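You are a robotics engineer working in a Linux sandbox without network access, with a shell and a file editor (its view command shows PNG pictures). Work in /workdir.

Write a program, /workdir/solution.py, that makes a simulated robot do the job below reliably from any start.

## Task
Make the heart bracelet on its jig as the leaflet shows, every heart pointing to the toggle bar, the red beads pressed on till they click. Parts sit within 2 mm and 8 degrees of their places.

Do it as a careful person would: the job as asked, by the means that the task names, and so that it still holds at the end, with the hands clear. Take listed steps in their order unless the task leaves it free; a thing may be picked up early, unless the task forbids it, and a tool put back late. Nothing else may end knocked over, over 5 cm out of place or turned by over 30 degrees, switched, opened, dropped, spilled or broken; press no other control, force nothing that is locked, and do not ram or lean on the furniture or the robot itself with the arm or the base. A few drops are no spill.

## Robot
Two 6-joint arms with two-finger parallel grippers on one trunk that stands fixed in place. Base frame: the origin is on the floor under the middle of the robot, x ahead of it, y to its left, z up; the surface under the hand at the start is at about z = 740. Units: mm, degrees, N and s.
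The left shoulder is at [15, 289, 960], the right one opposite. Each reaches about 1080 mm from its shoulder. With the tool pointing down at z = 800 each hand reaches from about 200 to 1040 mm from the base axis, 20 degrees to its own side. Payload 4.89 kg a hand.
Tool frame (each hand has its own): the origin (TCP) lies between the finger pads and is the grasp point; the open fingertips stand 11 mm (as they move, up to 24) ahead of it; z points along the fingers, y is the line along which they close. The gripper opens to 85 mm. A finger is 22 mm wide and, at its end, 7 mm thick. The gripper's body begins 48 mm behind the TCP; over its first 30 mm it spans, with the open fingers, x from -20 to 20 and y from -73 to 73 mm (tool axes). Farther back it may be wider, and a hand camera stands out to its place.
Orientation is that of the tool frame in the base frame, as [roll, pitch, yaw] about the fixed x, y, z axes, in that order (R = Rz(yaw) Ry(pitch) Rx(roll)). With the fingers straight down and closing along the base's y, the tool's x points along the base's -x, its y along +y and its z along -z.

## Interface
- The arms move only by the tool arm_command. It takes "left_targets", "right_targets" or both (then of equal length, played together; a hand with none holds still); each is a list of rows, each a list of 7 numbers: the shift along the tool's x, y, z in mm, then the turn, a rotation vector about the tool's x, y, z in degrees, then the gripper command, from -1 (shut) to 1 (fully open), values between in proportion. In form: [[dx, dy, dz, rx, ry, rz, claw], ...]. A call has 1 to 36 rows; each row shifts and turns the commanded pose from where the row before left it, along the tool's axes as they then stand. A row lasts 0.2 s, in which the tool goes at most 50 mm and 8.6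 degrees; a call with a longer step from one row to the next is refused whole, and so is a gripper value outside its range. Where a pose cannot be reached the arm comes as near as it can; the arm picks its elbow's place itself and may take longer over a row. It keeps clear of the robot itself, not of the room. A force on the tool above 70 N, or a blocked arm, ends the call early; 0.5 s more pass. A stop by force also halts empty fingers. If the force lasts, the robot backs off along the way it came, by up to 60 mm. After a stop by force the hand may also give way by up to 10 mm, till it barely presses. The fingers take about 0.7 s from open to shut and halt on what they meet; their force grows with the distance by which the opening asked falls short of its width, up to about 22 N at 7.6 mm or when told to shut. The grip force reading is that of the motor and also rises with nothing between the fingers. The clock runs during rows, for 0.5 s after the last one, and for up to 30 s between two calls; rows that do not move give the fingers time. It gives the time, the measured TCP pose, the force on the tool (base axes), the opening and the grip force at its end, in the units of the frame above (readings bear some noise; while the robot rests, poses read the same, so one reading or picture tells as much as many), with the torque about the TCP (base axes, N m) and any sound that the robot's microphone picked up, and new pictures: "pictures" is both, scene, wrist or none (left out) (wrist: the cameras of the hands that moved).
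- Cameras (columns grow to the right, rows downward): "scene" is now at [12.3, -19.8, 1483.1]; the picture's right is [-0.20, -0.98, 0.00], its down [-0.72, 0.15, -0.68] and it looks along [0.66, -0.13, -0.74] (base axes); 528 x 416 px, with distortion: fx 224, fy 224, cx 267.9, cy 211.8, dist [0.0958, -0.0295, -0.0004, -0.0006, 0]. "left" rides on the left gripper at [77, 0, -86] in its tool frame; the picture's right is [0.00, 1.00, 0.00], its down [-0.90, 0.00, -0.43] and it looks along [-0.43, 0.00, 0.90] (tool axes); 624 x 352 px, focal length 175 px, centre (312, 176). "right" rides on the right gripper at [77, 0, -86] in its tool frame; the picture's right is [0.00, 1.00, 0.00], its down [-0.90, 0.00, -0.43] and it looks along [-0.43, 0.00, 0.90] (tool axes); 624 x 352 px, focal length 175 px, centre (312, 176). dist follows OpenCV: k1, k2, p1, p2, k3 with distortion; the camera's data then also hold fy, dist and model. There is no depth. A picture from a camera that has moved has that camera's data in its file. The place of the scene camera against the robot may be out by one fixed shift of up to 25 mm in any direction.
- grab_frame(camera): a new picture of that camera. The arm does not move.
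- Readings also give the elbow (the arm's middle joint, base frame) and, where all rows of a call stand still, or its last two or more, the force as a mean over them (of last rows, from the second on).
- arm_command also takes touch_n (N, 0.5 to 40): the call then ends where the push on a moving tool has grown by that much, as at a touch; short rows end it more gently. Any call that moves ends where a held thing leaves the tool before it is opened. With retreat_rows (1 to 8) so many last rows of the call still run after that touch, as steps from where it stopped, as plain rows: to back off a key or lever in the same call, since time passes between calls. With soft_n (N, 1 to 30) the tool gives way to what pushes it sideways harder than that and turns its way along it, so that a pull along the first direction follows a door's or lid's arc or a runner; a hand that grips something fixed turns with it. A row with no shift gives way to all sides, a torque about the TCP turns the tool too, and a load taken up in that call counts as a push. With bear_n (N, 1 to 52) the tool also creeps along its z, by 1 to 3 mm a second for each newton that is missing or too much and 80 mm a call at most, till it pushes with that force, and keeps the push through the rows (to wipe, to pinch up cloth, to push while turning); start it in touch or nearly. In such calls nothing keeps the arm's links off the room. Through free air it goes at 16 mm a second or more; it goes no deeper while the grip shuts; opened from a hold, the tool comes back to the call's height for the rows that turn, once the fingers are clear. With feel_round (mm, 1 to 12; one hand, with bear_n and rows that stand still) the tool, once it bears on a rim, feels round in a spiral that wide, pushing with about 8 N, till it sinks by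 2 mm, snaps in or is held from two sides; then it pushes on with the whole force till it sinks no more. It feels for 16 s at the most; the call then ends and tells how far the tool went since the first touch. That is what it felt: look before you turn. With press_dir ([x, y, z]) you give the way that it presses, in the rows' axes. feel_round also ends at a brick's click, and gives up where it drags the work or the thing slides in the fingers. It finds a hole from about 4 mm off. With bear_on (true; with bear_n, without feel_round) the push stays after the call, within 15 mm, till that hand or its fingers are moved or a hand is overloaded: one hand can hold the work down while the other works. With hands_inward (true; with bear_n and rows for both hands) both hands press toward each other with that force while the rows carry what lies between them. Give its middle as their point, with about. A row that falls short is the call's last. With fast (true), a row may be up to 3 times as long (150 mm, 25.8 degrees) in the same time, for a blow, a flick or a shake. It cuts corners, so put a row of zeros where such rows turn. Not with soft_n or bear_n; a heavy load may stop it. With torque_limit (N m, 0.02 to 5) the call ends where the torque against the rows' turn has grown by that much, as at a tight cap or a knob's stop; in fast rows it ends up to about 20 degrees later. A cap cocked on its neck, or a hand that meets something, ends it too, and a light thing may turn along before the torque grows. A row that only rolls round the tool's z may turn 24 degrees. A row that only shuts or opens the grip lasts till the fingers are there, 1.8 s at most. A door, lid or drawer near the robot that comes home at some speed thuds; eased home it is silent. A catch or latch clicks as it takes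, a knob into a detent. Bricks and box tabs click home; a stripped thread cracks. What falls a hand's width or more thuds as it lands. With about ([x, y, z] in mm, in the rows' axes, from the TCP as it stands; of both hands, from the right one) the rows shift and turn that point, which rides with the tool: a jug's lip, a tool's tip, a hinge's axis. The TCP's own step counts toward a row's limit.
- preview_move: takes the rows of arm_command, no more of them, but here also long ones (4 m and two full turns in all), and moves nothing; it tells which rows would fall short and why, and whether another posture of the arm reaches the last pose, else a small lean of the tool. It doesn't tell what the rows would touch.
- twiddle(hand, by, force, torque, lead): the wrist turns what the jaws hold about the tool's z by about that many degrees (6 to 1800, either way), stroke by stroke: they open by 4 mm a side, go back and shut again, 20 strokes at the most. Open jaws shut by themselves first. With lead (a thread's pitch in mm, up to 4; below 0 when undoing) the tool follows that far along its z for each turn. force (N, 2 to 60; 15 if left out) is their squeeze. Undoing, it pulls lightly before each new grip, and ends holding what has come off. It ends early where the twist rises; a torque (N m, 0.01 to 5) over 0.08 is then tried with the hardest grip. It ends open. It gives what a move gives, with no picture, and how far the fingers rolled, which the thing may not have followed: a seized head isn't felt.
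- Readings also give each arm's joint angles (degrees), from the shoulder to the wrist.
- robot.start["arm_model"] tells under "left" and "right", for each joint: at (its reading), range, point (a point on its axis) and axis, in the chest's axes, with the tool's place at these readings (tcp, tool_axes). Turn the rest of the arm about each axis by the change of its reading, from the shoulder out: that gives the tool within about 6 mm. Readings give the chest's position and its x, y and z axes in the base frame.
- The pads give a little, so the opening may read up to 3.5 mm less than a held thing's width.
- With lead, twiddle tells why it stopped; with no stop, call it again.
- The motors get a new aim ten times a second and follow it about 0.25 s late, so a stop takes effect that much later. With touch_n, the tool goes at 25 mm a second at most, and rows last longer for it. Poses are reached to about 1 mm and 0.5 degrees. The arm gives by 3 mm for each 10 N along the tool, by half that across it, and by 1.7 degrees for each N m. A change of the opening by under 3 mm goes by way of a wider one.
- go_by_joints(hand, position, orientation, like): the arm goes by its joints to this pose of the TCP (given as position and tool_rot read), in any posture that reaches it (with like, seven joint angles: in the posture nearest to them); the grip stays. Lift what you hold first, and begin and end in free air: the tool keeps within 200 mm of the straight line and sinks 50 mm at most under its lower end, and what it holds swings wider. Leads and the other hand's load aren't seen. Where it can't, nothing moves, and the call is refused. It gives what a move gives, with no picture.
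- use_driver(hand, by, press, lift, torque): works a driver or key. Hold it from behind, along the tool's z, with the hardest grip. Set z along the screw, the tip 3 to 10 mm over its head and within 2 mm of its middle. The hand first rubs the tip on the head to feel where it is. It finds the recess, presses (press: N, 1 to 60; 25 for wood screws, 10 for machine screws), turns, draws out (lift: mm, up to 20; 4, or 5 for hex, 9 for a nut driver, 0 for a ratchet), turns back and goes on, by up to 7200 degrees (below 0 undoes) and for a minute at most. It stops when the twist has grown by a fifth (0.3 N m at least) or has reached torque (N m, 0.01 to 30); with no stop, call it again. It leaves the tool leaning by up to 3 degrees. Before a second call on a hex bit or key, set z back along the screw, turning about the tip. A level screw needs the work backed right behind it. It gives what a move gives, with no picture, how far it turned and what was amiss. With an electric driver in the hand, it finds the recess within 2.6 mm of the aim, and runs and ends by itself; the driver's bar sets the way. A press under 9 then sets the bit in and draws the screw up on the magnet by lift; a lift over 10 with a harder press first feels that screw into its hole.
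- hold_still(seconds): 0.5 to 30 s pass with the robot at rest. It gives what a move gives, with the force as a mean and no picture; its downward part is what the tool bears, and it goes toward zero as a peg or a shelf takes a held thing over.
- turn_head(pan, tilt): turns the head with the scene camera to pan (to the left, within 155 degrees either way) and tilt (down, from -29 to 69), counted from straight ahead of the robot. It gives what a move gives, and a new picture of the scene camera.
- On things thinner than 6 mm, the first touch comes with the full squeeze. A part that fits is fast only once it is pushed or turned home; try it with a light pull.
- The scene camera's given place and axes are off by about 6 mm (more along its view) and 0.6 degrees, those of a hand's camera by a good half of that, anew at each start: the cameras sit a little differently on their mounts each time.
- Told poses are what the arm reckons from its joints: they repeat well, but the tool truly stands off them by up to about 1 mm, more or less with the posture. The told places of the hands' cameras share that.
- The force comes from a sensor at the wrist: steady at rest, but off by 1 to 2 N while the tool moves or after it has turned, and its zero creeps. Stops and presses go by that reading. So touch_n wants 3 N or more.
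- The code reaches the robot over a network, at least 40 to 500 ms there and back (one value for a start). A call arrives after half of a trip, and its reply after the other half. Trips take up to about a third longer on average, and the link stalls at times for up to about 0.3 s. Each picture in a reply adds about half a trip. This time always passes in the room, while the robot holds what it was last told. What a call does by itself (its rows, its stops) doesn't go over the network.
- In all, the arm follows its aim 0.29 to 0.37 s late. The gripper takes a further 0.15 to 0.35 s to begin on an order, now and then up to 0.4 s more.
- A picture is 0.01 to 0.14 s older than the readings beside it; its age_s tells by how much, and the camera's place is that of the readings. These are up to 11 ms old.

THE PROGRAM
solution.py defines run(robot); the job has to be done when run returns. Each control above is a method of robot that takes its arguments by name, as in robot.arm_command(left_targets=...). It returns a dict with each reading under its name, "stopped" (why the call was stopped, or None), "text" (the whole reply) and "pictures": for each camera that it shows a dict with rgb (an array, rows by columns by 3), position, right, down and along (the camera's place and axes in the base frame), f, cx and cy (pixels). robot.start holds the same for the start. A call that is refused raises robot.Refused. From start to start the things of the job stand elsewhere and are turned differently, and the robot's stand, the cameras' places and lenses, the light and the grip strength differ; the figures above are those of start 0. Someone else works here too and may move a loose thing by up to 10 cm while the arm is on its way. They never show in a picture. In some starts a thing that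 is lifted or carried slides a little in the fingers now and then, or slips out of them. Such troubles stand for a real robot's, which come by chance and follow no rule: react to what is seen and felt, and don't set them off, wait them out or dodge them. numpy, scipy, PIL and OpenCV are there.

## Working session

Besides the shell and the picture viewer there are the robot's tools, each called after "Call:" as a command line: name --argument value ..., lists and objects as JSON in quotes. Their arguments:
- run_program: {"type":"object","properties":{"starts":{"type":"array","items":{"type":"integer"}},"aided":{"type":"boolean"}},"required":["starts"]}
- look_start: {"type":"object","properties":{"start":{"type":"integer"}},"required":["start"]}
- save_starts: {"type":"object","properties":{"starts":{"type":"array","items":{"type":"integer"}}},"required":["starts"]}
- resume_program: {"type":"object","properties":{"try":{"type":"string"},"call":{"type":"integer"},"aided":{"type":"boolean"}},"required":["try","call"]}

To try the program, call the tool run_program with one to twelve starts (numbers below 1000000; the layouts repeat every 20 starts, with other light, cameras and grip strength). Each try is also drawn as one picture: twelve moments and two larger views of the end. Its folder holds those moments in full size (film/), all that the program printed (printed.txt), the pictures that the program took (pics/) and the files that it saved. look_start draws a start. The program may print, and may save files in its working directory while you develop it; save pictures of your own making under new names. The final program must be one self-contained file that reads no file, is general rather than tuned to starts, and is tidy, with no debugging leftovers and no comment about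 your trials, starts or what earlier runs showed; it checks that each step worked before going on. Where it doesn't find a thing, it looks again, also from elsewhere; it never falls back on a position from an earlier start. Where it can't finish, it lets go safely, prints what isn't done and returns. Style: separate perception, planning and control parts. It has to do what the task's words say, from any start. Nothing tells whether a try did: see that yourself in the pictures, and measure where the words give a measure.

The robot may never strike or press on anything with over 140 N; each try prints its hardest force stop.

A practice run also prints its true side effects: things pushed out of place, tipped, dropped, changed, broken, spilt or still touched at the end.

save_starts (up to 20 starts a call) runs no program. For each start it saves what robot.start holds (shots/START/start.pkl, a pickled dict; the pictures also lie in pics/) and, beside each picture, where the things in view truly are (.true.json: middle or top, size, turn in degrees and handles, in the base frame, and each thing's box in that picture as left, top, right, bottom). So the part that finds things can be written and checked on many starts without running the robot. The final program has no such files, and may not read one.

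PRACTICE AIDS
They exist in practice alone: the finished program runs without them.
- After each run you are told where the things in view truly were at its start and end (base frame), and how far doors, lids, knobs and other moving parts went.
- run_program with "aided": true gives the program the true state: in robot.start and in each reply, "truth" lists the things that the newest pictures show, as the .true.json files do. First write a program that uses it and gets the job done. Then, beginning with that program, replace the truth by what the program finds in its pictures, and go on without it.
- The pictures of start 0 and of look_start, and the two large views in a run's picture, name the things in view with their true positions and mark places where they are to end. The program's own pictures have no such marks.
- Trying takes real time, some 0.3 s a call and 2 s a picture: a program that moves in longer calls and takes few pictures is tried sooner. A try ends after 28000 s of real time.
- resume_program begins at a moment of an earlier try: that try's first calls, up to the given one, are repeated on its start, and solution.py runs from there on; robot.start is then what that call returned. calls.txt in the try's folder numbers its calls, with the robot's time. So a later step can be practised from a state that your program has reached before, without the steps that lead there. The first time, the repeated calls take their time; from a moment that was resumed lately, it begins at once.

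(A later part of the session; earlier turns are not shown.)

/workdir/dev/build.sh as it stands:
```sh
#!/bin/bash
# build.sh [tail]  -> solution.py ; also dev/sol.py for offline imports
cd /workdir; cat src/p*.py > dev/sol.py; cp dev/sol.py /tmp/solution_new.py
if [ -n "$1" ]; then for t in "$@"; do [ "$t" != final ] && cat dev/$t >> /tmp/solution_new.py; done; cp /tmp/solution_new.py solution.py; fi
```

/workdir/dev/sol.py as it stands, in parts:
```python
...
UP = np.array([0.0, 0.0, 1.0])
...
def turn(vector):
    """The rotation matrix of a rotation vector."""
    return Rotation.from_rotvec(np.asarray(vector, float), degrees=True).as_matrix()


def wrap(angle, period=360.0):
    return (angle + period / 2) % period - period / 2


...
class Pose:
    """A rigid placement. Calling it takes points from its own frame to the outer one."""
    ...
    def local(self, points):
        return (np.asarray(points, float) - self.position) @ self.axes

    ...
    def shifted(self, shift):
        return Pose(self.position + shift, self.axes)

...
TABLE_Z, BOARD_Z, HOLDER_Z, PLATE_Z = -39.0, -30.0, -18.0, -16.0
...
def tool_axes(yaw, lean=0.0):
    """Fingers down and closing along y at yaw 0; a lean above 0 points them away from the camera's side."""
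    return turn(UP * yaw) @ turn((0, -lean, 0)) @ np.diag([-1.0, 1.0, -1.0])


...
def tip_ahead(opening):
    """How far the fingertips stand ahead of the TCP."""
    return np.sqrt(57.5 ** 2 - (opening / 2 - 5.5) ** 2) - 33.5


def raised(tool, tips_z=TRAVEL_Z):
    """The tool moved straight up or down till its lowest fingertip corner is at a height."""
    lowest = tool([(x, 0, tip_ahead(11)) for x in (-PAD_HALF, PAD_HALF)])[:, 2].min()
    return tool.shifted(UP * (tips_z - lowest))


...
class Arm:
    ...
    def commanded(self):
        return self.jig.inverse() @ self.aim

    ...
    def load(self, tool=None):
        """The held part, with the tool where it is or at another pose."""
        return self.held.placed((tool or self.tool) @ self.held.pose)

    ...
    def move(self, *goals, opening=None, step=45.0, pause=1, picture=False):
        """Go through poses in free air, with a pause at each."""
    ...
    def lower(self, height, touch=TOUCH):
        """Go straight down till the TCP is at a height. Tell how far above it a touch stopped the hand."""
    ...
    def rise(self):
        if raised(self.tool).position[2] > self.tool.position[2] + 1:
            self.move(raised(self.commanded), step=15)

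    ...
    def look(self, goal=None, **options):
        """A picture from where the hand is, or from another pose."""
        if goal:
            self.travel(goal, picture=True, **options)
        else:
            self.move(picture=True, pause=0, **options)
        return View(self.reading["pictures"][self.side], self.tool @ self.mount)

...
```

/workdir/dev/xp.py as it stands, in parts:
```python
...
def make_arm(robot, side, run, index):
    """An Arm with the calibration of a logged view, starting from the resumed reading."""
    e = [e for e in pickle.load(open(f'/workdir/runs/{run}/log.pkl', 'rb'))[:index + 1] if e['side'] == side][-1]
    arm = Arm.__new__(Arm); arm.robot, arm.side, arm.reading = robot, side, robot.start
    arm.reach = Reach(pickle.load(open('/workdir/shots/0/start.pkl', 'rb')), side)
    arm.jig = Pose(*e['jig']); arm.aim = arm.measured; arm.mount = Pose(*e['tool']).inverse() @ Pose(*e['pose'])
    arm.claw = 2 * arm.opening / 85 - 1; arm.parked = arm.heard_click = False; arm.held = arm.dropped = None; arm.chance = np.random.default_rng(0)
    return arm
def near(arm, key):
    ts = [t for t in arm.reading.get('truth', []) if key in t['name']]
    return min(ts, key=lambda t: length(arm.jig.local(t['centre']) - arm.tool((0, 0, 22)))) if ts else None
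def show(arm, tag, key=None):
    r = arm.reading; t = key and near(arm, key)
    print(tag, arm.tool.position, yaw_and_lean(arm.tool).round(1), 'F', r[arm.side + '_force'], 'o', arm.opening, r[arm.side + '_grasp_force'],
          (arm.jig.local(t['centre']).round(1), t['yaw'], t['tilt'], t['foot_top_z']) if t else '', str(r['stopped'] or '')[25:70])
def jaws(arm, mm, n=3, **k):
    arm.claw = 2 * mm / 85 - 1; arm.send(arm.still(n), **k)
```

```bash
cd /workdir; cat src/p3_control.py
```

```text
# ======================================================================================
# Control
# ======================================================================================

PARKING = {"left": (480, 520, 1000), "right": (480, -520, 1000)}        # base frame
CRUISE_Z = 200.0                # the TCP's height on the way from and to the parking place
SHUT_TIP = 23.7                 # from the TCP to the shut fingertips as they touch
TOUCH, PRESS = 3.0, 9.0
MOST_ROWS = 36
SLID = 1.0                      # a part that has drifted so far in the fingers is gripped anew
MOST_ATTEMPTS = 14              # at any one step


class Mishap(Exception):
    """A step went wrong in a way that a new attempt may mend."""


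class GiveUp(Exception):
    """The job cannot be finished."""


class Arm:
    """One arm with its gripper and camera. It takes and gives poses in the jig's frame."""

    def __init__(self, robot, side):
        self.robot, self.side, self.reading = robot, side, robot.start
        self.reach = Reach(robot.start, side)
        self.jig = Pose()                       # in the base frame, as this arm reckons it
        self.aim = self.measured                # the commanded pose, in the base frame
        self.mount = self.measured.inverse() @ told_pose(robot.start["pictures"][side])
        self.claw, self.parked, self.heard_click = 1.0, False, False
        self.held = None                        # the part between the fingers, in the tool's frame
        self.dropped = None                     # a part as it was when the fingers lost it
        self.chance = np.random.default_rng(0)

    @property
    def measured(self):
        axes = Rotation.from_euler("xyz", self.reading[f"{self.side}_tool_rot"], degrees=True).as_matrix()
        return Pose(self.reading[f"{self.side}_position"], axes)

    @property
    def tool(self):
        return self.jig.inverse() @ self.measured

    @property
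    def commanded(self):
        return self.jig.inverse() @ self.aim

    @property
    def opening(self):
        return self.reading[f"{self.side}_opening"]

    def load(self, tool=None):
        """The held part, with the tool where it is or at another pose."""
        return self.held.placed((tool or self.tool) @ self.held.pose)

    def reaches(self, tool, margin=0.0):
        return self.reach.spare(self.jig @ tool) >= margin

    def rows_to(self, goal, step):
        """Rows from the commanded pose to a goal. Each makes up for the rounding of the one before."""
        start = self.commanded
        way, angles = goal.position - start.position, yaw_and_lean(start)
        swing = yaw_and_lean(goal) - angles
        count = int(max(length(way) / step, length(swing) / 7.5)) + 1
        poses = [Pose(start.position + share * way,
                      tool_axes(*angles + share * swing) @ tool_axes(*angles).T @ start.axes)
                 for share in np.arange(1, count) / count]
        for pose in poses + [goal]:
            change = self.commanded.inverse() @ pose
            row = np.round([*change.position, *Rotation.from_matrix(change.axes).as_rotvec(degrees=True)], 1)
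            self.aim = self.aim @ Pose(row[:3], turn(row[3:]))
            yield [*row.tolist(), self.claw]

    def send(self, rows, **options):
        """One call. Returns why it was stopped, or an empty text."""
        self.parked = False
        try:
            self.reading = self.robot.arm_command(**{f"{self.side}_targets": rows}, **options)
        except self.robot.Refused as refusal:
            self.aim = self.measured
            raise Mishap(f"a move was refused: {refusal}") from refusal
        stopped = self.reading["stopped"] or ""
        self.heard_click |= bool(re.search(r"heard:.*(snap|click)", self.reading["text"]))
        if "on the row's line" in stopped and "touch_n" in options:
            self.aim = Pose((*self.aim.position[:2], self.measured.position[2]), self.aim.axes)
        elif stopped:
            self.aim = self.measured
        if self.held and ("left the tool" in stopped or self.opening < 1.5):
            self.dropped, self.held = self.load(), None
            raise Mishap(f"the {self.dropped.name} slipped out of the fingers")
        return stopped

    def still(self, count):
        return [[0.0] * 6 + [self.claw]] * count

    def move(self, *goals, opening=None, step=45.0, pause=1, picture=False):
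        """Go through poses in free air, with a pause at each."""
        if opening is not None:
            self.claw = float(np.clip(2 * opening / FULL_OPENING - 1, -1, 1))
        rows, travelled = [], np.zeros(3)
        for goal in goals or [self.commanded]:
            travelled += np.abs((self.jig @ goal).position - self.aim.position)
            rows += [*self.rows_to(goal, step), *self.still(pause)]
        for first in range(0, len(rows), MOST_ROWS):
            last = first + MOST_ROWS >= len(rows)
            stopped = self.send(rows[first:first + MOST_ROWS], pictures="wrist" if picture and last else "none")
            if stopped:
                raise Mishap(stopped)
        miss = self.measured.position - self.aim.position
        if length(miss) > 3 or (self.aim.inverse() @ self.measured).tilt > 1.5:
            self.aim = self.measured
        else:
            self.aim = self.aim.shifted(0.25 * miss * (travelled > 1.5))
        if length(miss) > 10:
            raise Mishap(f"the {self.side} arm fell short by {length(miss):.0f} mm")

    def lower(self, height, touch=TOUCH):
        """Go straight down till the TCP is at a height. Tell how far above it a touch stopped the hand."""
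        depth = self.tool.position[2] - height
        rows = self.rows_to(self.commanded.shifted(-UP * depth), max(2.0, depth / 30))
        stopped = self.send([*rows, *self.still(1)], touch_n=touch)
        if stopped and "as much as was asked" not in stopped:
            raise Mishap(stopped)
        return self.tool.position[2] - height

    def feel_for_hole(self):
        """Feel round till the held part sinks into a hole. Tell whether it did."""
        stopped = self.send(self.still(3), bear_n=TOUCH, feel_round=4)
        self.aim = self.measured
        return "sank" in stopped

    def rise(self):
        if raised(self.tool).position[2] > self.tool.position[2] + 1:
            self.move(raised(self.commanded), step=15)

    def travel(self, goal, **options):
        """Go to a pose at or above the travel height, from wherever the hand is."""
        self.rise()
        over = [Pose((*goal.position[:2], CRUISE_Z), goal.axes)] if self.tool.position[2] > CRUISE_Z - 10 else []
        self.move(*filter(self.reaches, over), goal, **options)

    def park(self):
        if not self.parked:
            self.rise()
            here = self.commanded
            above = Pose((here.position[0] - 60, here.position[1], max(CRUISE_Z, here.position[2])), here.axes)
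            self.move(above, self.jig.inverse() @ Pose(PARKING[self.side], tool_axes(0)))
            self.parked = True

    def settle(self, goal, tolerance=0.2):
        """Bring the fingertips exactly to their place. Tiny steps don't move the arm, so it goes off and back."""
        tips = (0, 0, SHUT_TIP)
        self.move(goal)
        for _ in range(10):
            error = ((self.jig @ goal)(tips) - self.measured(tips)) * LEVEL
            off = np.abs(error) > tolerance
            if not off.any():
                return
            place = (self.jig @ goal)(tips) - self.measured.axes @ tips
            again = Pose(np.where(off, place, self.aim.position), self.aim.axes)
            away = again.shifted(-np.sign(error) * off * self.chance.uniform(1.6, 2.6))
            self.move(self.jig.inverse() @ away, self.jig.inverse() @ again, pause=0)
        if length(error) > 1.2:
            raise Mishap("the hand does not come to rest at its place")

    def look(self, goal=None, **options):
        """A picture from where the hand is, or from another pose."""
        if goal:
            self.travel(goal, picture=True, **options)
        else:
            self.move(picture=True, pause=0, **options)
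        return View(self.reading["pictures"][self.side], self.tool @ self.mount)

    def release(self, opening):
        self.held = None
        self.move(opening=opening, pause=2)
        self.rise()


class Job:
    """What is known of the parts, and the steps that bring them onto the jig."""

    def __init__(self, robot):
        self.robot = robot
        self.arms = [Arm(robot, "left"), Arm(robot, "right")]
        self.arm = None                         # the one at work; the other is parked
        self.loose, self.seated = [], []
        self.lost = None                        # a part that is not where it was last known to be

    # ---- finding the jig ----

    def use(self, arm):
        for other in self.arms:
            if other is not arm:
                other.park()
        self.arm = arm
        return arm

    def sight_board(self):
        picture = self.robot.start["pictures"]["scene"]
        board = find_board(View(picture, told_pose(picture)))
        for pan in (0, 30, -30):
            if board is None:
                for arm in self.arms:
                    arm.park()
                picture = self.robot.turn_head(pan=pan, tilt=45)["pictures"]["scene"]
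                board = find_board(View(picture, told_pose(picture)))
        if board is None:
            raise GiveUp("the work board is not in sight")
        return board

    def sight_plate(self, arm):
        """The jig's pose in its supposed frame, looked for from several places."""
        for x, y in ((0, 0), (-60, 0), (-30, 90), (-30, -90)):
            tool = viewpoint(arm, (x, y, PLATE_Z), SURVEY_Z + 45)
            plate = tool and find_plate(self.use(arm).look(tool), Pose())
            if plate:
                return plate
        raise GiveUp("the jig is not in sight")

    def register(self, arm):
        """Find the jig exactly, as this arm reckons it, and the true place of the arm's camera."""
        arm.jig = arm.jig @ self.sight_plate(arm)
        views = [arm.look(tool, opening=FULL_OPENING) for tool in calibration_poses(arm)]
        first = calibrate(views, Pose())
        if first is None:
            raise Mishap("the pockets of the jig were not seen clearly")
        between_pockets = first[1]((0, 64 * np.sign(arm.reach.shoulder[1]), 0))
        arm.travel(raised(Pose(between_pockets, tool_axes(0))), opening=0)
        rail = arm.lower(SHUT_TIP - 10) - 10
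        arm.rise()
        second = calibrate(views, Pose(UP * rail))
        if second is None or rail < -9:
            raise Mishap("the rail of the jig was not where it was seen")
        arm.mount, arm.jig = arm.mount @ second[0], arm.jig @ second[1]

    def set_up(self):
        jig = self.sight_board()
        for arm, side in zip(self.arms, (1, -1)):
            for other in self.arms[self.arms.index(arm):]:
                other.jig = jig
            for _ in range(4):
                try:
                    self.register(arm)
                    self.survey(np.array([-15, 235 * side, HOLDER_Z]), [arm])
                    break
                except Mishap as mishap:
                    print(f"Setting up the {arm.side} arm again: {mishap}")
            else:
                raise GiveUp("the jig could not be measured")
            jig = arm.jig

    def shift_jig(self, change):
        for arm in self.arms:
            arm.jig = arm.jig @ change

    def check_jig(self):
        """Follow the jig if it has been moved, and take note of parts that are no longer seated on it."""
        arm = self.arm
        plate = self.sight_plate(arm)
        moved = length(plate([(0, y, 0) for y in POCKETS]) - [(0, y, 0) for y in POCKETS]).max() > 3
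        if moved:
            self.shift_jig(plate)
        error = jig_error(arm.look(viewpoint(arm, np.zeros(3), EYE_Z)), self.seated)
        if error and (moved or length(error.position) + abs(error.yaw) > 1.2):
            self.shift_jig(error)
        for goal in [goal for goal in self.seated if goal.shape is not BEAD and not is_buried(goal, self.seated)]:
            if not (self.is_seated(goal) or self.is_seated(goal, baseline=32)):
                self.seated.remove(goal)
                self.loose.append(goal.placed(goal.pose))

    # ---- finding the parts ----

    def views_of(self, point, eye_z, asides, arms=None):
        """Pictures of a point from side by side, by the arm at work or else the nearest that reaches."""
        arms = arms or by_nearness(self.arms, point)
        if self.arm in arms and self.arm.reaches(Pose(point + (60, 0, 50), tool_axes(0))):
            arms = [self.arm] + arms
        for arm in arms:
            tools = [viewpoint(arm, point, eye_z, aside) for aside in asides]
            if all(tools):
                tools.sort(key=lambda tool: length(tool.position - arm.tool.position))
                return [self.use(arm).look(tool) for tool in tools]
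        return []

    def take_stock(self, view, point, half):
        """Bring the list of loose parts up to date in a window. Returns those that were not known there."""
        known, found = self.loose, spot_parts(view, point, half, self.seated)

        def same(part, other):
            return part.shape is other.shape and length((part.pose.position - other.pose.position)[:2]) < 8

        self.loose = found + [part for part in known if not any(same(part, other) for other in found)]
        return [part for part in found if not any(same(part, other) for other in known)]

    def survey(self, point, arms=None):
        views = self.views_of(point, SURVEY_Z, [0], arms)
        return self.take_stock(views[0], point, SURVEY_HALF) if views else []

    def inspect(self, guess, baseline=52):
        """A part as a close look shows it, or None if it is not there."""
        views = self.views_of(guess.pose.position, EYE_Z, (-baseline, baseline))
        part = views and examine(views, guess)
        if not part or part.score < (0.45 if part.shape.is_link else 0.65):
            return None
        return replace(part, colour=colour_of(views[-1], part))

    def is_seated(self, goal, baseline=52):
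        part = self.inspect(goal, baseline)
        return bool(part) and sits_at(part, goal)

    def candidates(self, goal):
        """Parts that may do for a step: a lost one, then known ones, then whatever a search shows."""
        def known():
            return sorted((part for part in self.loose if will_do(part, goal)), key=lambda part: (
                abs(ground(part.pose.position) - HOLDER_Z) < 1,
                -length(self.arms[1].jig(part.pose.position) - self.arms[1].reach.shoulder)))

        lost, self.lost = self.lost, None
        for point in search_points(lost.pose.position) if lost else ():
            yield from [part for part in self.survey(point) if part.shape is lost.shape]
        last = goal
        for last in known():
            yield last
        for point in search_points(last.pose.position):
            self.survey(point)
            yield from known()
        self.check_jig()

    def locate(self, goal):
        for guess in self.candidates(goal):
            part = self.inspect(guess)
            self.loose = [other for other in self.loose if other is not guess] + [part] * bool(part)
            if part and will_do(part, goal):
                return part
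        raise Mishap(f"no {goal.name} was found")

    # ---- handling the parts ----

    def others(self, part=None):
        return [other for other in self.loose + self.seated if other is not part]

    def pick_up(self, arm, part, grip):
        self.use(arm).travel(raised(grip.tool), opening=grip.opening)
        arm.settle(raised(grip.tool, ground(part.pose.position, margin=30) + 16), tolerance=0.35)
        spare = 3.0 * grip.on_floor
        if arm.lower(grip.tool.position[2] - spare) - spare > 1.5:
            raise Mishap(f"the fingers met something on their way to the {part.name}")
        arm.move(opening=0, pause=2)
        if abs(arm.opening - grip.width) > (2.5 if is_upright(part) else max(2.5, grip.width / 3)):
            arm.release(grip.opening)
            raise Mishap(f"the fingers missed the {part.name}")
        self.loose.remove(part)
        closing = arm.tool.axes[:, 1]
        part = part.placed(part.pose.shifted(closing * (closing @ (arm.tool.position - grip.tool.position))))
        arm.held = part.placed(arm.tool.inverse() @ part.pose)
        arm.rise()

    def holds_true(self, view, share=0.0):
        """Whether the held part still is where it was gripped. If so, `share` of what is seen is taken over."""
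        arm, before = self.arm, self.arm.load()
        seen = fit_held(view, before, arm.tool, arm.opening)
        if seen.score < 0.4 or drift(seen, before) > SLID * (2.5 if before.shape is STUD else 1):
            return False
        change = before.pose.inverse() @ seen.pose
        arm.held = arm.held.placed(arm.held.pose @ Pose(share * change.position, yaw=share * change.yaw))
        return True

    def put_down(self):
        arm = self.arm
        arm.rise()
        tool = plan_put_down(arm, arm.commanded, arm.load(arm.commanded), self.others())
        arm.move(raised(Pose((NEAR_LANE, *arm.tool.position[1:]), tool.axes)), raised(tool), step=25)
        arm.lower(tool.position[2] - 6)
        part = arm.load()
        arm.release(arm.opening + 12)
        self.loose.append(part.placed(Pose((*part.pose.position[:2], BOARD_Z + part.shape.rest), yaw=part.pose.yaw)))

    def carry(self, goal, grip):
        """Bring the held part to just above its goal. Returns the tool's goal, or None if the part has slid."""
        arm = self.arm
        tool = tool_at_goal(arm.load(grip.tool), goal, grip.tool)
        arm.move(*carry_route(arm, goal, grip.tool, tool)[1:], step=25)
        if not self.holds_true(arm.look(), share=0.3 if goal.shape is STUD else 0.6):
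            return None
        tool = tool_at_goal(arm.load(grip.tool), goal, grip.tool)
        arm.move(raised(tool), step=25)
        underside = 5.0 if goal.shape is STUD else POST_TOP + 2
        arm.settle(tool.shifted(UP * (underside + goal.shape.rest - goal.pose.position[2])))
        view = arm.look()
        plate = fit_plate(view, Pose(), search=8)
        if plate and length(plate(goal.pose.position) - goal.pose.position) > 3.5:
            raise Mishap("the jig has moved")
        return tool if self.holds_true(view) else None

    def seat(self, goal, tool, grip):
        arm, height = self.arm, tool.position[2]
        arm.heard_click = False
        if goal.shape is STUD:
            if arm.lower(height - 4) > 12 or not arm.feel_for_hole():
                raise Mishap("the stud did not find its pocket")
        elif goal.shape is BEAD:
            if arm.lower(height - 3, PRESS) > 7 and not arm.heard_click:
                raise Mishap("the bead did not go onto its stud")
        elif arm.lower(height + 0.4) > 1.5 or not self.holds_true(arm.look()):
            raise Mishap(f"the {goal.name} did not go over its studs")
        arm.release(grip.opening)

    def press_bead(self, goal):
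        """Press on a bead with the shut fingers. Tell whether it clicked or went all the way down."""
        top = goal.pose.position + UP * BEAD.rest
        arm = next(arm for arm in by_nearness(self.arms, top) if arm.reaches(raised(Pose(top, tool_axes(0)))))
        self.use(arm).travel(raised(Pose(top, tool_axes(0)), TRAVEL_Z + 6), opening=0)
        arm.heard_click = False
        arm.lower(top[2] + SHUT_TIP - 8, 2 * PRESS)
        home = arm.heard_click or abs(arm.tool.position[2] - SHUT_TIP - top[2]) < 1
        arm.rise()
        return home

    def attempt(self, goal):
        """One try at a step. It ends with the part seated, or put where it is easier to grip."""
        part = self.locate(goal)
        if not sits_at(part, goal):
            direct = plan_direct(part, goal, self.arms, self.others(part))
            arm, grip = direct or plan_any_grip(part, self.arms, self.others(part)) or (None, None)
            if arm is None:
                raise Mishap(f"the {part.name} lies where it cannot be gripped")
            self.pick_up(arm, part, grip)
            tool = direct and self.carry(goal, grip)
            if not tool:
                return self.put_down()
            self.seat(goal, tool, grip)
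            if goal.shape is BEAD and arm.heard_click:
                return self.seated.append(goal)
            part = self.inspect(goal)
            self.loose, self.lost = self.loose + [part] * bool(part), None if part else goal
            if not part or not sits_at(part, goal):
                raise Mishap(f"the {goal.name} does not sit right")
        if goal.shape is BEAD and not self.press_bead(goal):
            raise Mishap("the bead did not click")
        self.loose.remove(part)
        self.seated.append(goal)

    def free_hand(self):
        """Put down what the working hand holds, or note where it was lost."""
        arm = self.arm
        if arm and arm.held:
            self.put_down()
        if arm and arm.dropped:
            self.lost, arm.dropped = arm.dropped, None

    def assemble(self):
        attempts, upset = dict.fromkeys(LEAFLET, 0), False
        while self.missing():
            goal = self.missing()[0]
            attempts[goal] += 1
            if attempts[goal] > MOST_ATTEMPTS:
                raise GiveUp(f"the {goal.name} could not be seated")
            try:
                if upset:
                    self.free_hand()
                    self.check_jig()
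                    upset = False
                else:
                    self.attempt(goal)
            except Mishap as mishap:
                print(f"Trying again: {mishap}")
                upset = True

    def missing(self):
        return [goal for goal in LEAFLET if goal not in self.seated]

    def withdraw(self):
        for step in [self.free_hand] + [arm.park for arm in self.arms]:
            try:
                step()
            except Mishap as mishap:
                print(f"While withdrawing: {mishap}")


def run(robot):
    job = Job(robot)
    try:
        job.set_up()
        job.assemble()
        print("The bracelet is done.")
    except (GiveUp, Mishap) as trouble:
        print(f"Stopped: {trouble}. Not on the jig: {', '.join(goal.name for goal in job.missing())}.")
    job.withdraw()
```

```bash
cd /workdir; for f in dev/tail_log.py dev/sh.sh dev/dl.py dev/xp.py dev/x1.py dev/lg.py; do echo "=== $f"; cat $f; done; ls runs
```

```text
=== dev/tail_log.py


# ---------------- development logging ----------------
import pickle, os, time, traceback
np.set_printoptions(precision=2, suppress=True, linewidth=200)
LOG = []
def ps(p):
    return 'None' if not p else f"[{p.name} {p.pose.position[0]:.1f},{p.pose.position[1]:.1f},{p.pose.position[2]:.1f} yaw {p.pose.yaw:.1f} tilt {p.pose.tilt:.0f} s{p.score:.2f}]"
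def truth_near(arm, part):
    key = {HEART: 'heart link', RING: 'ring', BAR: 'bar', STUD: 'stud', BEAD: 'bead'}[part.shape]
    ts = [t for t in arm.reading.get('truth', []) if key in t['name']]
    if not ts: return ''
    t = min(ts, key=lambda t: length(arm.jig.local(t['centre']) - part.pose.position))
    return f"truth {arm.jig.local(t['centre']).round(1)} yaw {t['yaw']} tilt {t['tilt']}"
JOB = []
def say(*a):
    j = JOB[0]; t = max(a_.reading['time'] for a_ in j.arms)
    print(f"t={t:.0f} c={NCALL[0]} {j.arm.side[0] if j.arm else '-'} v{len(LOG) - 1}", *a, flush=True)
NCALL = [0]
def hook(owner, name, after):
    old = getattr(owner, name) if isinstance(owner, type) else owner[name]
    def new(*a, **k):
        t = time.process_time(); r = old(*a, **k); after(r, time.process_time() - t, *a, **k); return r
    setattr(owner, name, new) if isinstance(owner, type) else owner.__setitem__(name, new)
def on_look(v, dt, arm, *a, **k):
    j = JOB[0]
    pic = dict(v.picture); pic['rgb'] = cv2.imencode('.png', pic['rgb'])[1]
    LOG.append(dict(picture=pic, pose=(v.pose.position, v.pose.axes), tool=(arm.tool.position, arm.tool.axes), jig=(arm.jig.position, arm.jig.axes),
                    side=arm.side, opening=arm.opening, truth=arm.reading.get('truth'), seated=[LEAFLET.index(g) for g in j.seated], time=arm.reading['time']))
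hook(Arm, 'look', on_look)
G = globals()
hook(Job, '__init__', lambda r, dt, j, *a: JOB.append(j))
hook(Job, 'register', lambda r, dt, j, arm: say('register', arm.jig.position, f'{arm.jig.yaw:.2f} {arm.jig.tilt:.2f} cpu {dt:.1f}'))
hook(G, 'spot_parts', lambda r, dt, v, m, *a: say('spot', np.round(m[:2]), f'cpu {dt:.1f}', ' '.join(f"[{p.colour[:3]} {p.shape.name[-4:]} {p.pose.position[0]:.0f},{p.pose.position[1]:.0f},{p.pose.position[2]:.0f} {p.score:.2f}]" for p in r)))
hook(G, 'examine', lambda r, dt, vs, g: say('examine', ps(g), '->', ps(r), truth_near(JOB[0].arm, r), f'cpu {dt:.1f}'))
hook(G, 'fit_held', lambda r, dt, v, p, *a: say(f'  held drift {drift(r, p):.2f} d={(r.pose.position - p.pose.position)[:2]} dyaw {wrap(r.pose.yaw - p.pose.yaw):.1f} s{r.score:.2f} at {p.pose.position.round(1)} o={JOB[0].arm.opening}', truth_near(JOB[0].arm, r)))
hook(G, 'jig_error', lambda r, dt, *a: say('jig_error', r and (r.position, round(r.yaw, 2))))
hook(G, 'find_plate', lambda r, dt, *a: say('find_plate', r and (r.position, round(r.yaw, 2))))
def on_plan(name):
    return lambda r, dt, *a: say(name, r and f"{r[0].side} {r[1].tool.position} {yaw_and_lean(r[1].tool).round()} w{r[1].width:.1f} o{r[1].opening:.1f} bite {r[1].bite:.1f} floor {r[1].on_floor}", f'cpu {dt:.1f}')
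hook(G, 'plan_direct', on_plan('plan_direct')); hook(G, 'plan_any_grip', on_plan('plan_any_grip'))
hook(Arm, 'lower', lambda r, dt, arm, h, *a, **k: say(f'  lower to {h:.1f} left {r:.2f} stop={bool(arm.reading["stopped"])} xy {arm.load().pose.position if arm.held else arm.tool.position} F {arm.reading[arm.side + "_force"]} click {arm.heard_click}'))
hook(Job, 'put_down', lambda r, dt, j: say('PUT DOWN', ps(j.loose[-1])))
hook(Arm, 'feel_for_hole', lambda r, dt, arm: say('  feel', r, arm.load().pose.position, str(arm.reading['stopped'])[30:110]))
hook(Job, 'press_bead', lambda r, dt, j, g: say('PRESS', r))
START = int((re.findall(r'start(\d+)', os.getcwd()) or [0])[-1])
RNG = np.random.default_rng(START)
def inject(k):
    """Starts 900000+: open the fingers during some carries, to exercise the recovery."""
    arm = JOB[0].arm
    if START < 900000 or not arm or not arm.held or 'touch_n' in k or 'bear_n' in k: return False
    rows = k[arm.side + '_targets']
    moving = [i for i, r in enumerate(rows) if np.hypot(r[0], r[1]) > 10]
    if len(moving) < 3 or RNG.random() > DROP_P: return False
    i = max(0, int(RNG.choice(moving)) - 1); g = float(2 * (arm.opening + 12) / 85 - 1)
    k[arm.side + '_targets'] = (rows[:i] + [r[:6] + [g] for r in rows[i:i + 4]] + [[0] * 6 + [g]] * 2)[:36]
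    say('INJECT drop of', arm.held.name); return True
DROP_P = 0.2
class Counting:
    def __init__(s, robot): s._r = robot
    def __getattr__(s, n):
        v = getattr(s._r, n)
        if n in ('arm_command', 'turn_head', 'grab_frame', 'hold_still', 'go_by_joints'):
            def f(**k):
                inj = inject(k) if n == 'arm_command' else False
                r = v(**k); NCALL[0] += 1
                if inj: r['stopped'] = 'the held thing left the tool (injected)'
                for l in r['text'].split('\n'):
                    if l.startswith('heard') and 'snap' not in l: print('   ', l)
                return r
            return f
        return v
_run = run
def run(robot):
    try: _run(Counting(robot))
    except Exception: traceback.print_exc(file=__import__('sys').stdout)
    finally:
        pickle.dump(LOG, open('log.pkl', 'wb')); print('.' * 1900); say('END cpu', round(time.process_time()), 'seated', len(JOB[0].seated))
=== dev/sh.sh
#!/bin/bash
# sh.sh run [from] [to] : compact log without the routine seated checks
grep -v 'find_plate\|jig_error\|^\.\.\.' runs/$1/printed.txt | grep -v 'examine.* s1.00\] -> .*,-1.0 yaw' | sed -e 's/ cpu [0-9.]*//; s/ F \[.*\] click/ click/; s/ tilt 0//g; s/  */ /g; s/gold stud/stud/g; s/red bead/bead/g' | cut -c1-${W:-190} | sed -n "${2:-1},${3:-60}p"
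=== dev/dl.py
import sys,pickle,time; sys.path.insert(0,'/workdir/dev')
from sol import *
import lg
np.set_printoptions(precision=2, suppress=True, linewidth=200)
_c={}
def logof(run):
    if run not in _c: _c[run]=pickle.load(open(f'/workdir/runs/{run}/log.pkl','rb'))
    return _c[run]
def view(run,i):
    e=logof(run)[i];p=dict(e['picture']);p['rgb']=cv2.imdecode(p['rgb'],1)
    v=View(p,Pose(*e['pose']));v.tool=Pose(*e['tool']);v.jig=Pose(*e['jig']);v.opening=e['opening'];v.truth=e['truth'];v.seated=[LEAFLET[k] for k in e['seated']];v.side=e['side']
    return v
def zoom(v,pt,w=40,s=8,part=None,img=None):
    u=v.project(np.array(pt,float))
    im=v.rgb if img is None else np.dstack([(np.clip(img,0,1)*255).astype(np.uint8)]*3)
    o=lg.crop(im,u[0],u[1],w,w,s,rot=False)
    if part is not None:
        b=part.balls;c=(v.project(b[:,:3])-u+w/2)*s;r=b[:,3]*v.focal[0]/v.pose.local(b[:,:3])[:,2]*s
        m=np.zeros(o.shape[:2],np.uint8)
        for cc,rr in zip(c,r): cv2.circle(m,(int(cc[0]*16),int(cc[1]*16)),int(rr*16),255,-1,cv2.LINE_8,4)
        cv2.drawContours(o,cv2.findContours(m,cv2.RETR_LIST,cv2.CHAIN_APPROX_NONE)[0],-1,(0,255,0),1)
    return o
import re
def exams(run):
    out=[]
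    for l in open(f'/workdir/runs/{run}/printed.txt'):
        m=re.search(r'v(\d+) examine \[(\w*) ([a-z ]+) ([-\d.]+),([-\d.]+),([-\d.]+) yaw ([-\d.]+) tilt (\d+).*?-> \[.*? ([-\d.]+),([-\d.]+),([-\d.]+) yaw ([-\d.]+) tilt (\d+) s([-\d.]+)\](?: truth \[(.*?)\] yaw ([-\d.]+) tilt (\d+))?',l)
        if m:
            sh={s.name:s for s in (HEART,RING,BAR,STUD,BEAD)}[m[3]]
            g=Part(sh,m[2],Pose([float(m[k]) for k in (4,5,6)],yaw=float(m[7])))
            r=Part(sh,m[2],Pose([float(m[k]) for k in (9,10,11)],yaw=float(m[12])),float(m[14]))
            t=(np.array(m[15].split(),float),float(m[16]),int(m[17])) if m[15] else None
            out.append((int(m[1]),g,r,t))
    return out
=== dev/xp.py


# ---- experiment harness (resume) ----
import pickle
np.set_printoptions(precision=2, suppress=True, linewidth=200)
def make_arm(robot, side, run, index):
    """An Arm with the calibration of a logged view, starting from the resumed reading."""
    e = [e for e in pickle.load(open(f'/workdir/runs/{run}/log.pkl', 'rb'))[:index + 1] if e['side'] == side][-1]
    arm = Arm.__new__(Arm); arm.robot, arm.side, arm.reading = robot, side, robot.start
    arm.reach = Reach(pickle.load(open('/workdir/shots/0/start.pkl', 'rb')), side)
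    arm.jig = Pose(*e['jig']); arm.aim = arm.measured; arm.mount = Pose(*e['tool']).inverse() @ Pose(*e['pose'])
    arm.claw = 2 * arm.opening / 85 - 1; arm.parked = arm.heard_click = False; arm.held = arm.dropped = None; arm.chance = np.random.default_rng(0)
    return arm
def near(arm, key):
    ts = [t for t in arm.reading.get('truth', []) if key in t['name']]
    return min(ts, key=lambda t: length(arm.jig.local(t['centre']) - arm.tool((0, 0, 22)))) if ts else None
def show(arm, tag, key=None):
    r = arm.reading; t = key and near(arm, key)
    print(tag, arm.tool.position, yaw_and_lean(arm.tool).round(1), 'F', r[arm.side + '_force'], 'o', arm.opening, r[arm.side + '_grasp_force'],
          (arm.jig.local(t['centre']).round(1), t['yaw'], t['tilt'], t['foot_top_z']) if t else '', str(r['stopped'] or '')[25:70])
def jaws(arm, mm, n=3, **k):
    arm.claw = 2 * mm / 85 - 1; arm.send(arm.still(n), **k)
=== dev/x1.py
def run(robot):
    arm = make_arm(robot, 'left', '014_start3', 56)
    arm.rise()
    T = Pose((-55, -178, 0), tool_axes(-90))
    arm.move(raised(T), opening=9); arm.move(raised(T, -10))
    arm.lower(0); show(arm, 'touch'); z0 = arm.tool.position[2]
    for d in (0.6, 1.0, 1.3, 1.6, 1.9, 2.2, 2.6, 3.2, 5):
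        arm.move(Pose((-55, -178, z0 + 4), T.axes)); jaws(arm, 21)
        arm.move(Pose((-55, -178, z0 - d), T.axes)); zz = z0 - arm.tool.position[2]
        jaws(arm, 12); show(arm, f'depth {zz:.2f} gentle rise {arm.tool.position[2] - z0 + zz:.2f}')
        jaws(arm, 0); show(arm, f'           full rise {arm.tool.position[2] - z0 + zz:.2f}')
        jaws(arm, 21)
    print('.' * 300)
=== dev/lg.py
import pickle, numpy as np, cv2
def load(run):
    return pickle.load(open(f'/workdir/runs/{run}/log.pkl','rb'))
def pic(r):
    return next(iter(r['pictures'].values()))
def save(ims,out,cols=1):
    h=max(i.shape[0] for i in ims);w=max(i.shape[1] for i in ims)
    W=np.zeros((h*((len(ims)+cols-1)//cols),w*cols,3),np.uint8)
    for k,i in enumerate(ims):
        if i.ndim==2: i=np.dstack([i]*3)
        W[h*(k//cols):h*(k//cols)+i.shape[0],w*(k%cols):w*(k%cols)+i.shape[1]]=i
    cv2.imwrite('/workdir/pics/'+out,W[...,::-1])
def crop(im,u,v,w,h,s,rot=True):
    M=np.array([[1/s,0,u-w/2],[0,1/s,v-h/2]])
    o=cv2.warpAffine(im,M,(int(w*s),int(h*s)),flags=cv2.INTER_CUBIC|cv2.WARP_INVERSE_MAP)
    return o[::-1,::-1].copy() if rot else o
def proj(p,X):
    d=np.asarray(X,float)-p['position'];z=d@p['along']
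    return np.stack([p['cx']+p['f']*(d@p['right'])/z,p['cy']+p['f']*(d@p['down'])/z],-1)
from scipy.spatial.transform import Rotation as Rot
np.set_printoptions(precision=2, suppress=True, linewidth=200)
class Cam:
    def __init__(s,p,corr=np.zeros(6),shift=np.zeros(3)):
        A=np.stack([p['right'],p['down'],p['along']],1)
        U,_,Vt=np.linalg.svd(A);A=U@Vt
        s.pos=p['position']+A@corr[:3]+shift; s.A=A@Rot.from_rotvec(corr[3:],degrees=True).as_matrix()
        s.f=p['f'];s.c=np.array([p['cx']-.5,p['cy']-.5]);s.rgb=p['rgb']
    def proj(s,X):
        d=(np.asarray(X,float)-s.pos)@s.A
        return s.c+s.f*d[...,:2]/d[...,2:]
    def onz(s,uv,z):
        uv=np.asarray(uv,float)
        d=np.concatenate([(uv-s.c)/s.f,np.ones(uv.shape[:-1]+(1,))],-1)@s.A.T
        return s.pos+d*((z-s.pos[2])/d[...,2:])
    def rect(s,c,hx,hy,res):
        # rows: x decreasing, cols: y decreasing (as seen from the robot)
        xs=c[0]-np.arange(-hx,hx+1e-6,res);ys=c[1]-np.arange(-hy,hy+1e-6,res)
        G=np.stack([*np.meshgrid(xs,ys,indexing='ij'),np.full((len(xs),len(ys)),c[2])],-1)
        uv=s.proj(G).astype(np.float32)
        return cv2.remap(s.rgb,uv[...,0],uv[...,1],cv2.INTER_CUBIC),G
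JS={1:(640,70),3:(690,20),6:(640,-80),16:(690,-30),17:(690,-30),18:(690,-30),4:(640,-80),12:(690,-30)}
def cams011(s):
    L=load(f'011_start{s}');cal={r[0]:(r[1],r[2]) for t,r in L if t=='calib'};out={}
    for t,r in L:
        if t in('calib','start'): continue
        h=next(iter(r['pictures']));x,z=cal[h]
        out[t]=Cam(r['pictures'][h],x[:6],-np.array([x[6],x[7],z-778]));out[t].r=r;out[t].hand=h
    return out
002_start1
003_start1
004_start1
005_start1
006_start1
007_start1
008_start1
009_start1
010_start1
010_start12
010_start4
011_start1
011_start12
011_start16
011_start17
011_start18
011_start3
011_start4
011_start6
012_start0
012_start3
013_start0
014_start0
014_start3
014_start900001
014_start900010
015_start3
016_start3
```

View /workdir/start0/pics/000_scene.png

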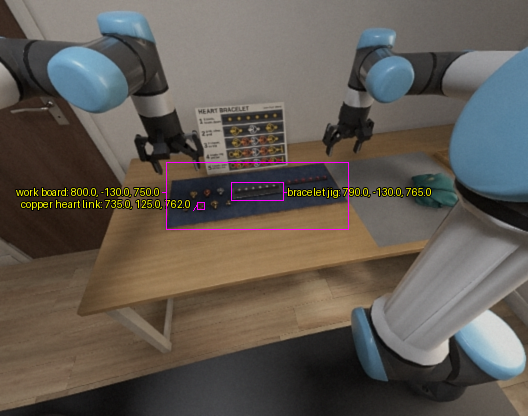

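```bash
cd /workdir; cat runs/016_start3/printed.txt | cut -c1-200; echo; cat runs/015_start3/printed.txt | cut -c1-220; ls runs/016_start3 runs/016_start3/film | head -40
```

```text
touch [ -54.66 -178.01    5.84] [-90.   0.] F [-0.4, -0.2, 0.7] o 9.7 0.0  nd): the force on the tool changed by as much
depth 0.70 gentle rise 0.40 [ -54.76 -178.01    5.54] [-90.   0.] F [0.0, -0.6, 2.0] o 11.6 0.0  
           full rise 0.10 [ -55.26 -177.91    5.24] [-90.   0.] F [-0.2, 0.2, -0.2] o 0.0 21.2  nd): the held thing left the tool; the comman
depth 0.70 gentle rise 0.50 [ -54.96 -177.81    5.64] [-90.   0.] F [0.2, 0.2, 1.5] o 12.0 0.1  
           full rise 0.10 [ -54.86 -177.81    5.24] [-90.   -0.1] F [0.4, 0.5, 1.8] o 0.0 15.9  
depth 1.70 gentle rise 1.60 [ -54.96 -177.81    5.74] [-90.   -0.1] F [-0.5, 0.2, 2.1] o 12.0 0.1  
           full rise 1.20 [ -55.06 -177.81    5.34] [-90.   -0.1] F [-0.1, 0.2, 2.3] o 0.0 15.7  
depth 1.60 gentle rise 1.60 [ -55.06 -177.81    5.84] [-90.   -0.1] F [-0.7, 0.5, 2.7] o 12.0 1.1  
           full rise 1.20 [ -55.16 -177.71    5.44] [-90.   -0.1] F [-0.3, 0.7, 1.6] o 0.0 16.4  
depth 2.00 gentle rise 2.10 [ -54.76 -178.11    5.94] [-90.   -0.1] F [-0.6, 0.7, 3.4] o 12.0 0.4  
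           full rise 1.80 [ -54.66 -178.11    5.64] [-90.   -0.1] F [-1.3, 0.8, 4.0] o 0.0 15.9  
depth 1.80 gentle rise 1.80 [ -54.76 -178.21    5.84] [-90.   -0.1] F [-0.7, 0.6, 3.5] o 12.0 0.2  
           full rise 1.50 [ -54.66 -178.21    5.54] [-90.   -0.1] F [-1.1, 1.0, 4.1] o 0.0 15.5  
depth 2.30 gentle rise 0.10 [ -55.06 -178.21    3.64] [-90.   -0.1] F [-1.0, 0.6, 0.1] o 16.0 12.9  
           full rise 0.10 [ -55.06 -178.21    3.64] [-90.   -0.1] F [-0.6, 0.4, 0.1] o 16.0 25.8  
depth 3.60 gentle rise 0.10 [ -55.06 -178.41    2.34] [-90.   -0.1] F [-0.8, 0.3, 0.7] o 16.0 13.1  
           full rise 0.10 [ -55.06 -178.41    2.34] [-90.   -0.1] F [-0.5, 0.3, 0.3] o 16.0 25.5  
depth 5.30 gentle rise 0.00 [ -55.16 -178.61    0.54] [-90.   -0.1] F [0.1, 0.4, 0.2] o 16.0 12.6  
           full rise 0.00 [ -55.16 -178.61    0.54] [-90.   -0.1] F [0.3, 0.3, 0.2] o 16.0 25.3  
........................................................................................................................................................................................................

[595.9  25.6 771.8]
start t 343.2 [0. 0. 0.] [179.9, 0.2, 93.9] [-0.3, -0.5, 0.5] o 37.9 0.3 ([596.0, 19.0, 750.0], -86.0, 0, [749.0, 751.0]) None
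 close 34 t 345.2 [-0.1  0.   0.4] [180.0, 0.2, 93.9] [0.8, -0.1, 1.0] o 34.0 0.0 ([596.0, 19.0, 750.0], -86.0, 0, [749.0, 751.0]) None
 close 30 t 347.2 [-0.2  0.2  0.6] [180.0, 0.2, 93.9] [0.0, 0.0, 2.7] o 30.0 0.1 ([596.0, 19.0, 750.0], -86.0, 0, [749.0, 751.0]) None
 close 26 t 349.0 [-0.2 -0.3  2.7] [180.0, 0.2, 93.9] [-1.7, 0.1, 6.6] o 25.6 1.8 ([596.0, 19.0, 750.0], -86.0, 0, [749.0, 751.0]) None
 close 22 t 350.8 [-0.1 -0.4  3. ] [179.9, 0.2, 93.9] [-1.5, 0.3, 7.4] o 22.0 1.5 ([596.0, 19.0, 750.0], -86.0, 0, [749.0, 751.0]) None
 close 0 t 356.9 [ 0.1 -0.5  3. ] [179.8, 0.3, 93.8] [-0.6, -2.1, 6.8] o 0.0 0.9 ([596.0, 19.0, 750.0], -86.0, 0, [749.0, 751.0]) None
 up t 358.8 [ 0.  -0.2 10.3] [-180.0, 0.2, 93.9] [-0.1, 0.1, -0.3] o 0.0 21.6 ([596.0, 19.0, 750.0], -86.0, 0, [749.0, 751.0]) None
 open t 360.7 [ 0.  -0.2 10.3] [-180.0, 0.2, 93.9] [-0.1, -0.2, -0.3] o 40.0 0.0 ([596.0, 19.0, 750.0], -86.0, 0, [749.0, 751.0]) None
touch 0 25 t 362.8 [ 0.  -0.1 -0.6] [-180.0, 0.2, 93.9] [0.3, 0.1, 1.3] o 40.0 0.1 ([596.0, 19.0, 750.0], -86.0, 0, [749.0, 751.0]) stopped in row 7 (left hand): the force on the tool changed 
 close t 365.2 [ 0.5 -0.3  2.9] [179.9, 0.2, 93.9] [-0.8, 0.6, 7.2] o 24.4 1.4 ([597.0, 19.0, 750.0], -86.0, 0, [749.0, 751.0]) None
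 up t 367.4 [ 0.2 -0.4 11.7] [-180.0, 0.1, 93.9] [0.1, 0.3, 0.4] o 24.8 0.0 ([597.0, 19.0, 750.0], -86.0, 0, [749.0, 751.0]) None
 down t 369.0 [ 0.1 -0.3  3.8] [-180.0, 0.1, 93.9] [0.2, 0.0, 0.2] o 24.8 0.0 ([597.0, 19.0, 750.0], -86.0, 0, [749.0, 751.0]) None
 open t 370.7 [ 0.  -0.3  3.8] [-180.0, 0.1, 93.9] [0.0, 0.0, 0.4] o 39.6 0.0 ([597.0, 19.0, 750.0], -86.0, 0, [749.0, 751.0]) None
 up t 371.7 [ 0.2 -0.4  8. ] [-180.0, 0.1, 93.9] [0.0, 0.4, -0.2] o 39.6 0.0 ([597.0, 19.0, 750.0], -86.0, 0, [749.0, 751.0]) None
touch 8 0 t 373.6 [ 0.3 -0.3 -0.2] [-180.0, 0.1, 93.9] [-0.1, -0.5, 1.2] o 39.6 0.0 ([597.0, 19.0, 750.0], -86.0, 0, [749.0, 751.0]) stopped in row 6 (left hand): the force on the tool changed 
 bear t 375.3 [ 0.4 -0.3 -0.4] [-180.0, 0.1, 93.9] [-2.2, 0.6, 7.5] o 40.0 0.8 ([597.0, 19.0, 750.0], -86.0, 0, [749.0, 751.0]) None
 close t 378.3 [ 0.  -0.9  3. ] [179.9, 0.1, 93.9] [-1.0, -2.2, 7.4] o 0.0 15.7 ([597.0, 19.0, 750.0], -86.0, 0, [749.0, 751.0]) None
 up t 379.7 [0.1 0.4 6.8] [180.0, 0.0, 93.9] [-0.3, -0.2, 0.8] o 0.0 20.7 ([597.0, 19.0, 750.0], -86.0, 0, [749.0, 751.0]) stopped in row 4 (left hand): the held thing left the tool; 
 down t 381.3 [0.  0.3 3.1] [179.9, 0.0, 93.9] [-2.8, 1.3, 9.9] o 0.0 16.2 ([597.0, 19.0, 750.0], -86.0, 0, [749.0, 751.0]) None
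 open t 383.7 [0.  0.3 3.3] [180.0, 0.0, 93.9] [-0.1, 0.1, 0.3] o 40.0 0.0 ([597.0, 19.0, 750.0], -86.0, 0, [749.0, 751.0]) None
 up t 384.6 [0.  0.3 3.2] [180.0, 0.0, 93.9] [0.0, 0.1, 0.3] o 40.0 0.1 ([597.0, 19.0, 750.0], -86.0, 0, [749.0, 751.0]) None
touch 16 0 t 386.0 [ 0.2  0.3 -0.4] [180.0, 0.0, 93.9] [0.3, 0.2, 1.1] o 40.0 0.0 ([597.0, 19.0, 750.0], -86.0, 0, [749.0, 751.0]) stopped in row 4 (left hand): the force on the tool changed 
 bear t 387.8 [ 0.7  0.4 -0.6] [-179.9, 0.0, 93.9] [-2.3, 2.9, 15.6] o 41.2 2.9 ([597.0, 19.0, 750.0], -86.0, 0, [749.0, 751.0]) None
 close t 390.8 [-0.7 -0.5  3. ] [179.9, 0.1, 93.9] [-6.4, -0.7, 16.2] o 0.0 15.7 ([597.0, 19.0, 750.0], -86.0, 0, [749.0, 751.0]) None
 up t 392.4 [-0.1  0.4  6. ] [179.8, 0.0, 93.9] [0.1, -0.1, -0.1] o 0.0 21.4 ([597.0, 19.0, 750.0], -86.0, 0, [749.0, 751.0]) stopped in row 4 (left hand): the held thing left the tool; 
 down t 393.9 [-0.1  0.3  2.9] [179.8, -0.1, 93.9] [-3.1, 2.0, 12.0] o 0.0 15.8 ([597.0, 19.0, 750.0], -86.0, 0, [749.0, 751.0]) None
 open t 396.3 [-0.1  0.4  3. ] [179.8, 0.0, 93.9] [-0.1, 0.0, 0.1] o 40.0 0.1 ([597.0, 19.0, 750.0], -86.0, 0, [749.0, 751.0]) None
 up t 397.3 [-0.1  0.6  2.2] [179.8, 0.0, 93.9] [0.2, 0.2, 0.1] o 40.0 0.0 ([597.0, 19.0, 750.0], -86.0, 0, [749.0, 751.0]) None
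touch 8 25 t 398.6 [-0.4  0.5 -0.1] [179.9, 0.0, 93.9] [-0.3, -0.5, 1.1] o 40.0 0.1 ([597.0, 19.0, 750.0], -86.0, 0, [749.0, 751.0]) stopped in row 3 (left hand): the force on the tool changed 
 bear t 400.4 [-0.1  0.5 -0.3] [179.9, 0.0, 93.9] [-1.8, 0.8, 7.4] o 40.5 1.8 ([597.0, 19.0, 750.0], -86.0, 0, [749.0, 751.0]) None
 close t 402.9 [ 0.8 -0.1  2.8] [179.8, 0.0, 93.9] [-0.3, 1.6, 9.0] o 25.6 1.8 ([597.0, 19.0, 750.0], -86.0, 0, [749.0, 751.0]) None
 up t 404.2 [-0.4  0.   3.8] [-180.0, 0.0, 93.9] [0.1, 0.2, 0.0] o 24.8 0.2 ([597.0, 19.0, 750.0], -86.0, 0, [749.0, 751.0]) stopped in row 4 (left hand): the held thing left the tool; 
 down t 405.8 [ 0.2 -0.1  2.3] [179.7, 0.1, 93.9] [-2.2, 2.6, 15.5] o 26.0 2.0 ([597.0, 19.0, 750.0], -86.0, 0, [749.0, 751.0]) None
 open t 408.0 [ 0.  -0.1  1.8] [179.7, 0.0, 93.9] [0.0, -0.1, 0.1] o 39.6 0.1 ([597.0, 19.0, 750.0], -86.0, 0, [749.0, 751.0]) None
 up t 408.9 [-0.1  0.1  0. ] [179.7, 0.0, 93.9] [0.0, -0.2, -0.1] o 39.6 0.1 ([597.0, 19.0, 750.0], -86.0, 0, [749.0, 751.0]) None
runs/016_start3:
calls.txt
film
film.png
printed.txt
solution.py

runs/016_start3/film:
00_339s.png
01_339s.png
02_359s.png
03_359s.png
04_379s.png
05_379s.png
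06_400s.png
07_400s.png
08_421s.png
09_421s.png
10_435s.png
11_435s.png
```

```bash
cd /workdir; cat > dev/x1.py <<'EOF'
def heart(arm):
    t = near(arm, 'heart link'); c = arm.jig.local(t['centre']); return Pose((c[0], c[1], BOARD_Z + 1.1), yaw=t['yaw'] + 180 - arm.jig.yaw)
def run(robot):
    arm = make_arm(robot, 'left', '014_start3', 56)
    arm.rise(); arm.look(); H = heart(arm); print(H.position, H.yaw)
    # drag by pressing on top
    T = Pose(H.position, tool_axes(wrap(H.yaw, 180)))
    arm.move(raised(T), opening=0); arm.move(raised(T, -22)); arm.lower(-12); arm.look(); show(arm, 'on top', 'heart link')
    a = arm.commanded
    arm.move(a.shifted((0, 0, -1))); arm.look(); show(arm, 'pressed', 'heart link')
    arm.move(a.shifted((-15, 0, -1)), step=3); arm.look(); show(arm, 'dragged', 'heart link')
    arm.rise(); arm.look(); show(arm, 'up', 'heart link')
    for lean in (-50, -62, -70):
        H = heart(arm); yaw = wrap(H.yaw, 180)
        axes = tool_axes(yaw, lean)
        low = min(((x, 0, tip_ahead(29)) for x in (-11, 11)), key=lambda p: (axes @ p)[2])
        spot = H((6.5, 0, 0)) + turn(UP * yaw)[:, 0] * -1.5
        T = Pose(np.r_[spot[:2], BOARD_Z] - axes @ low, axes)
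        arm.move(T.shifted(UP * 50), opening=38); arm.move(T.shifted(UP * 8)); arm.lower(T.position[2] - 5); show(arm, f'touch {lean} {T.position}')
        jaws(arm, 0); arm.look(); show(arm, 'closed', 'heart link')
        try: arm.move(arm.commanded.shifted(UP * 10), step=5)
        except Mishap as m: print(m)
        arm.look(); show(arm, 'lifted', 'heart link')
        arm.move(arm.commanded.shifted(-UP * 7)); jaws(arm, 40); arm.move(arm.commanded.shifted(UP * 50)); arm.look(); show(arm, 'let go', 'heart link')
    print('.' * 300)
EOF
dev/build.sh xp.py x1.py; python3 -c "
import pickle;s=pickle.load(open('shots/0/start.pkl','rb'));print(s['arm_model']['left']['range'])"
```

```text
[[-170.0, 170.0], [-95.0, 112.0], [0.0, 0.0], [2.0, 164.0], [-66.0, 273.0], [-170.0, 170.0], [-175.0, 175.0]]
```

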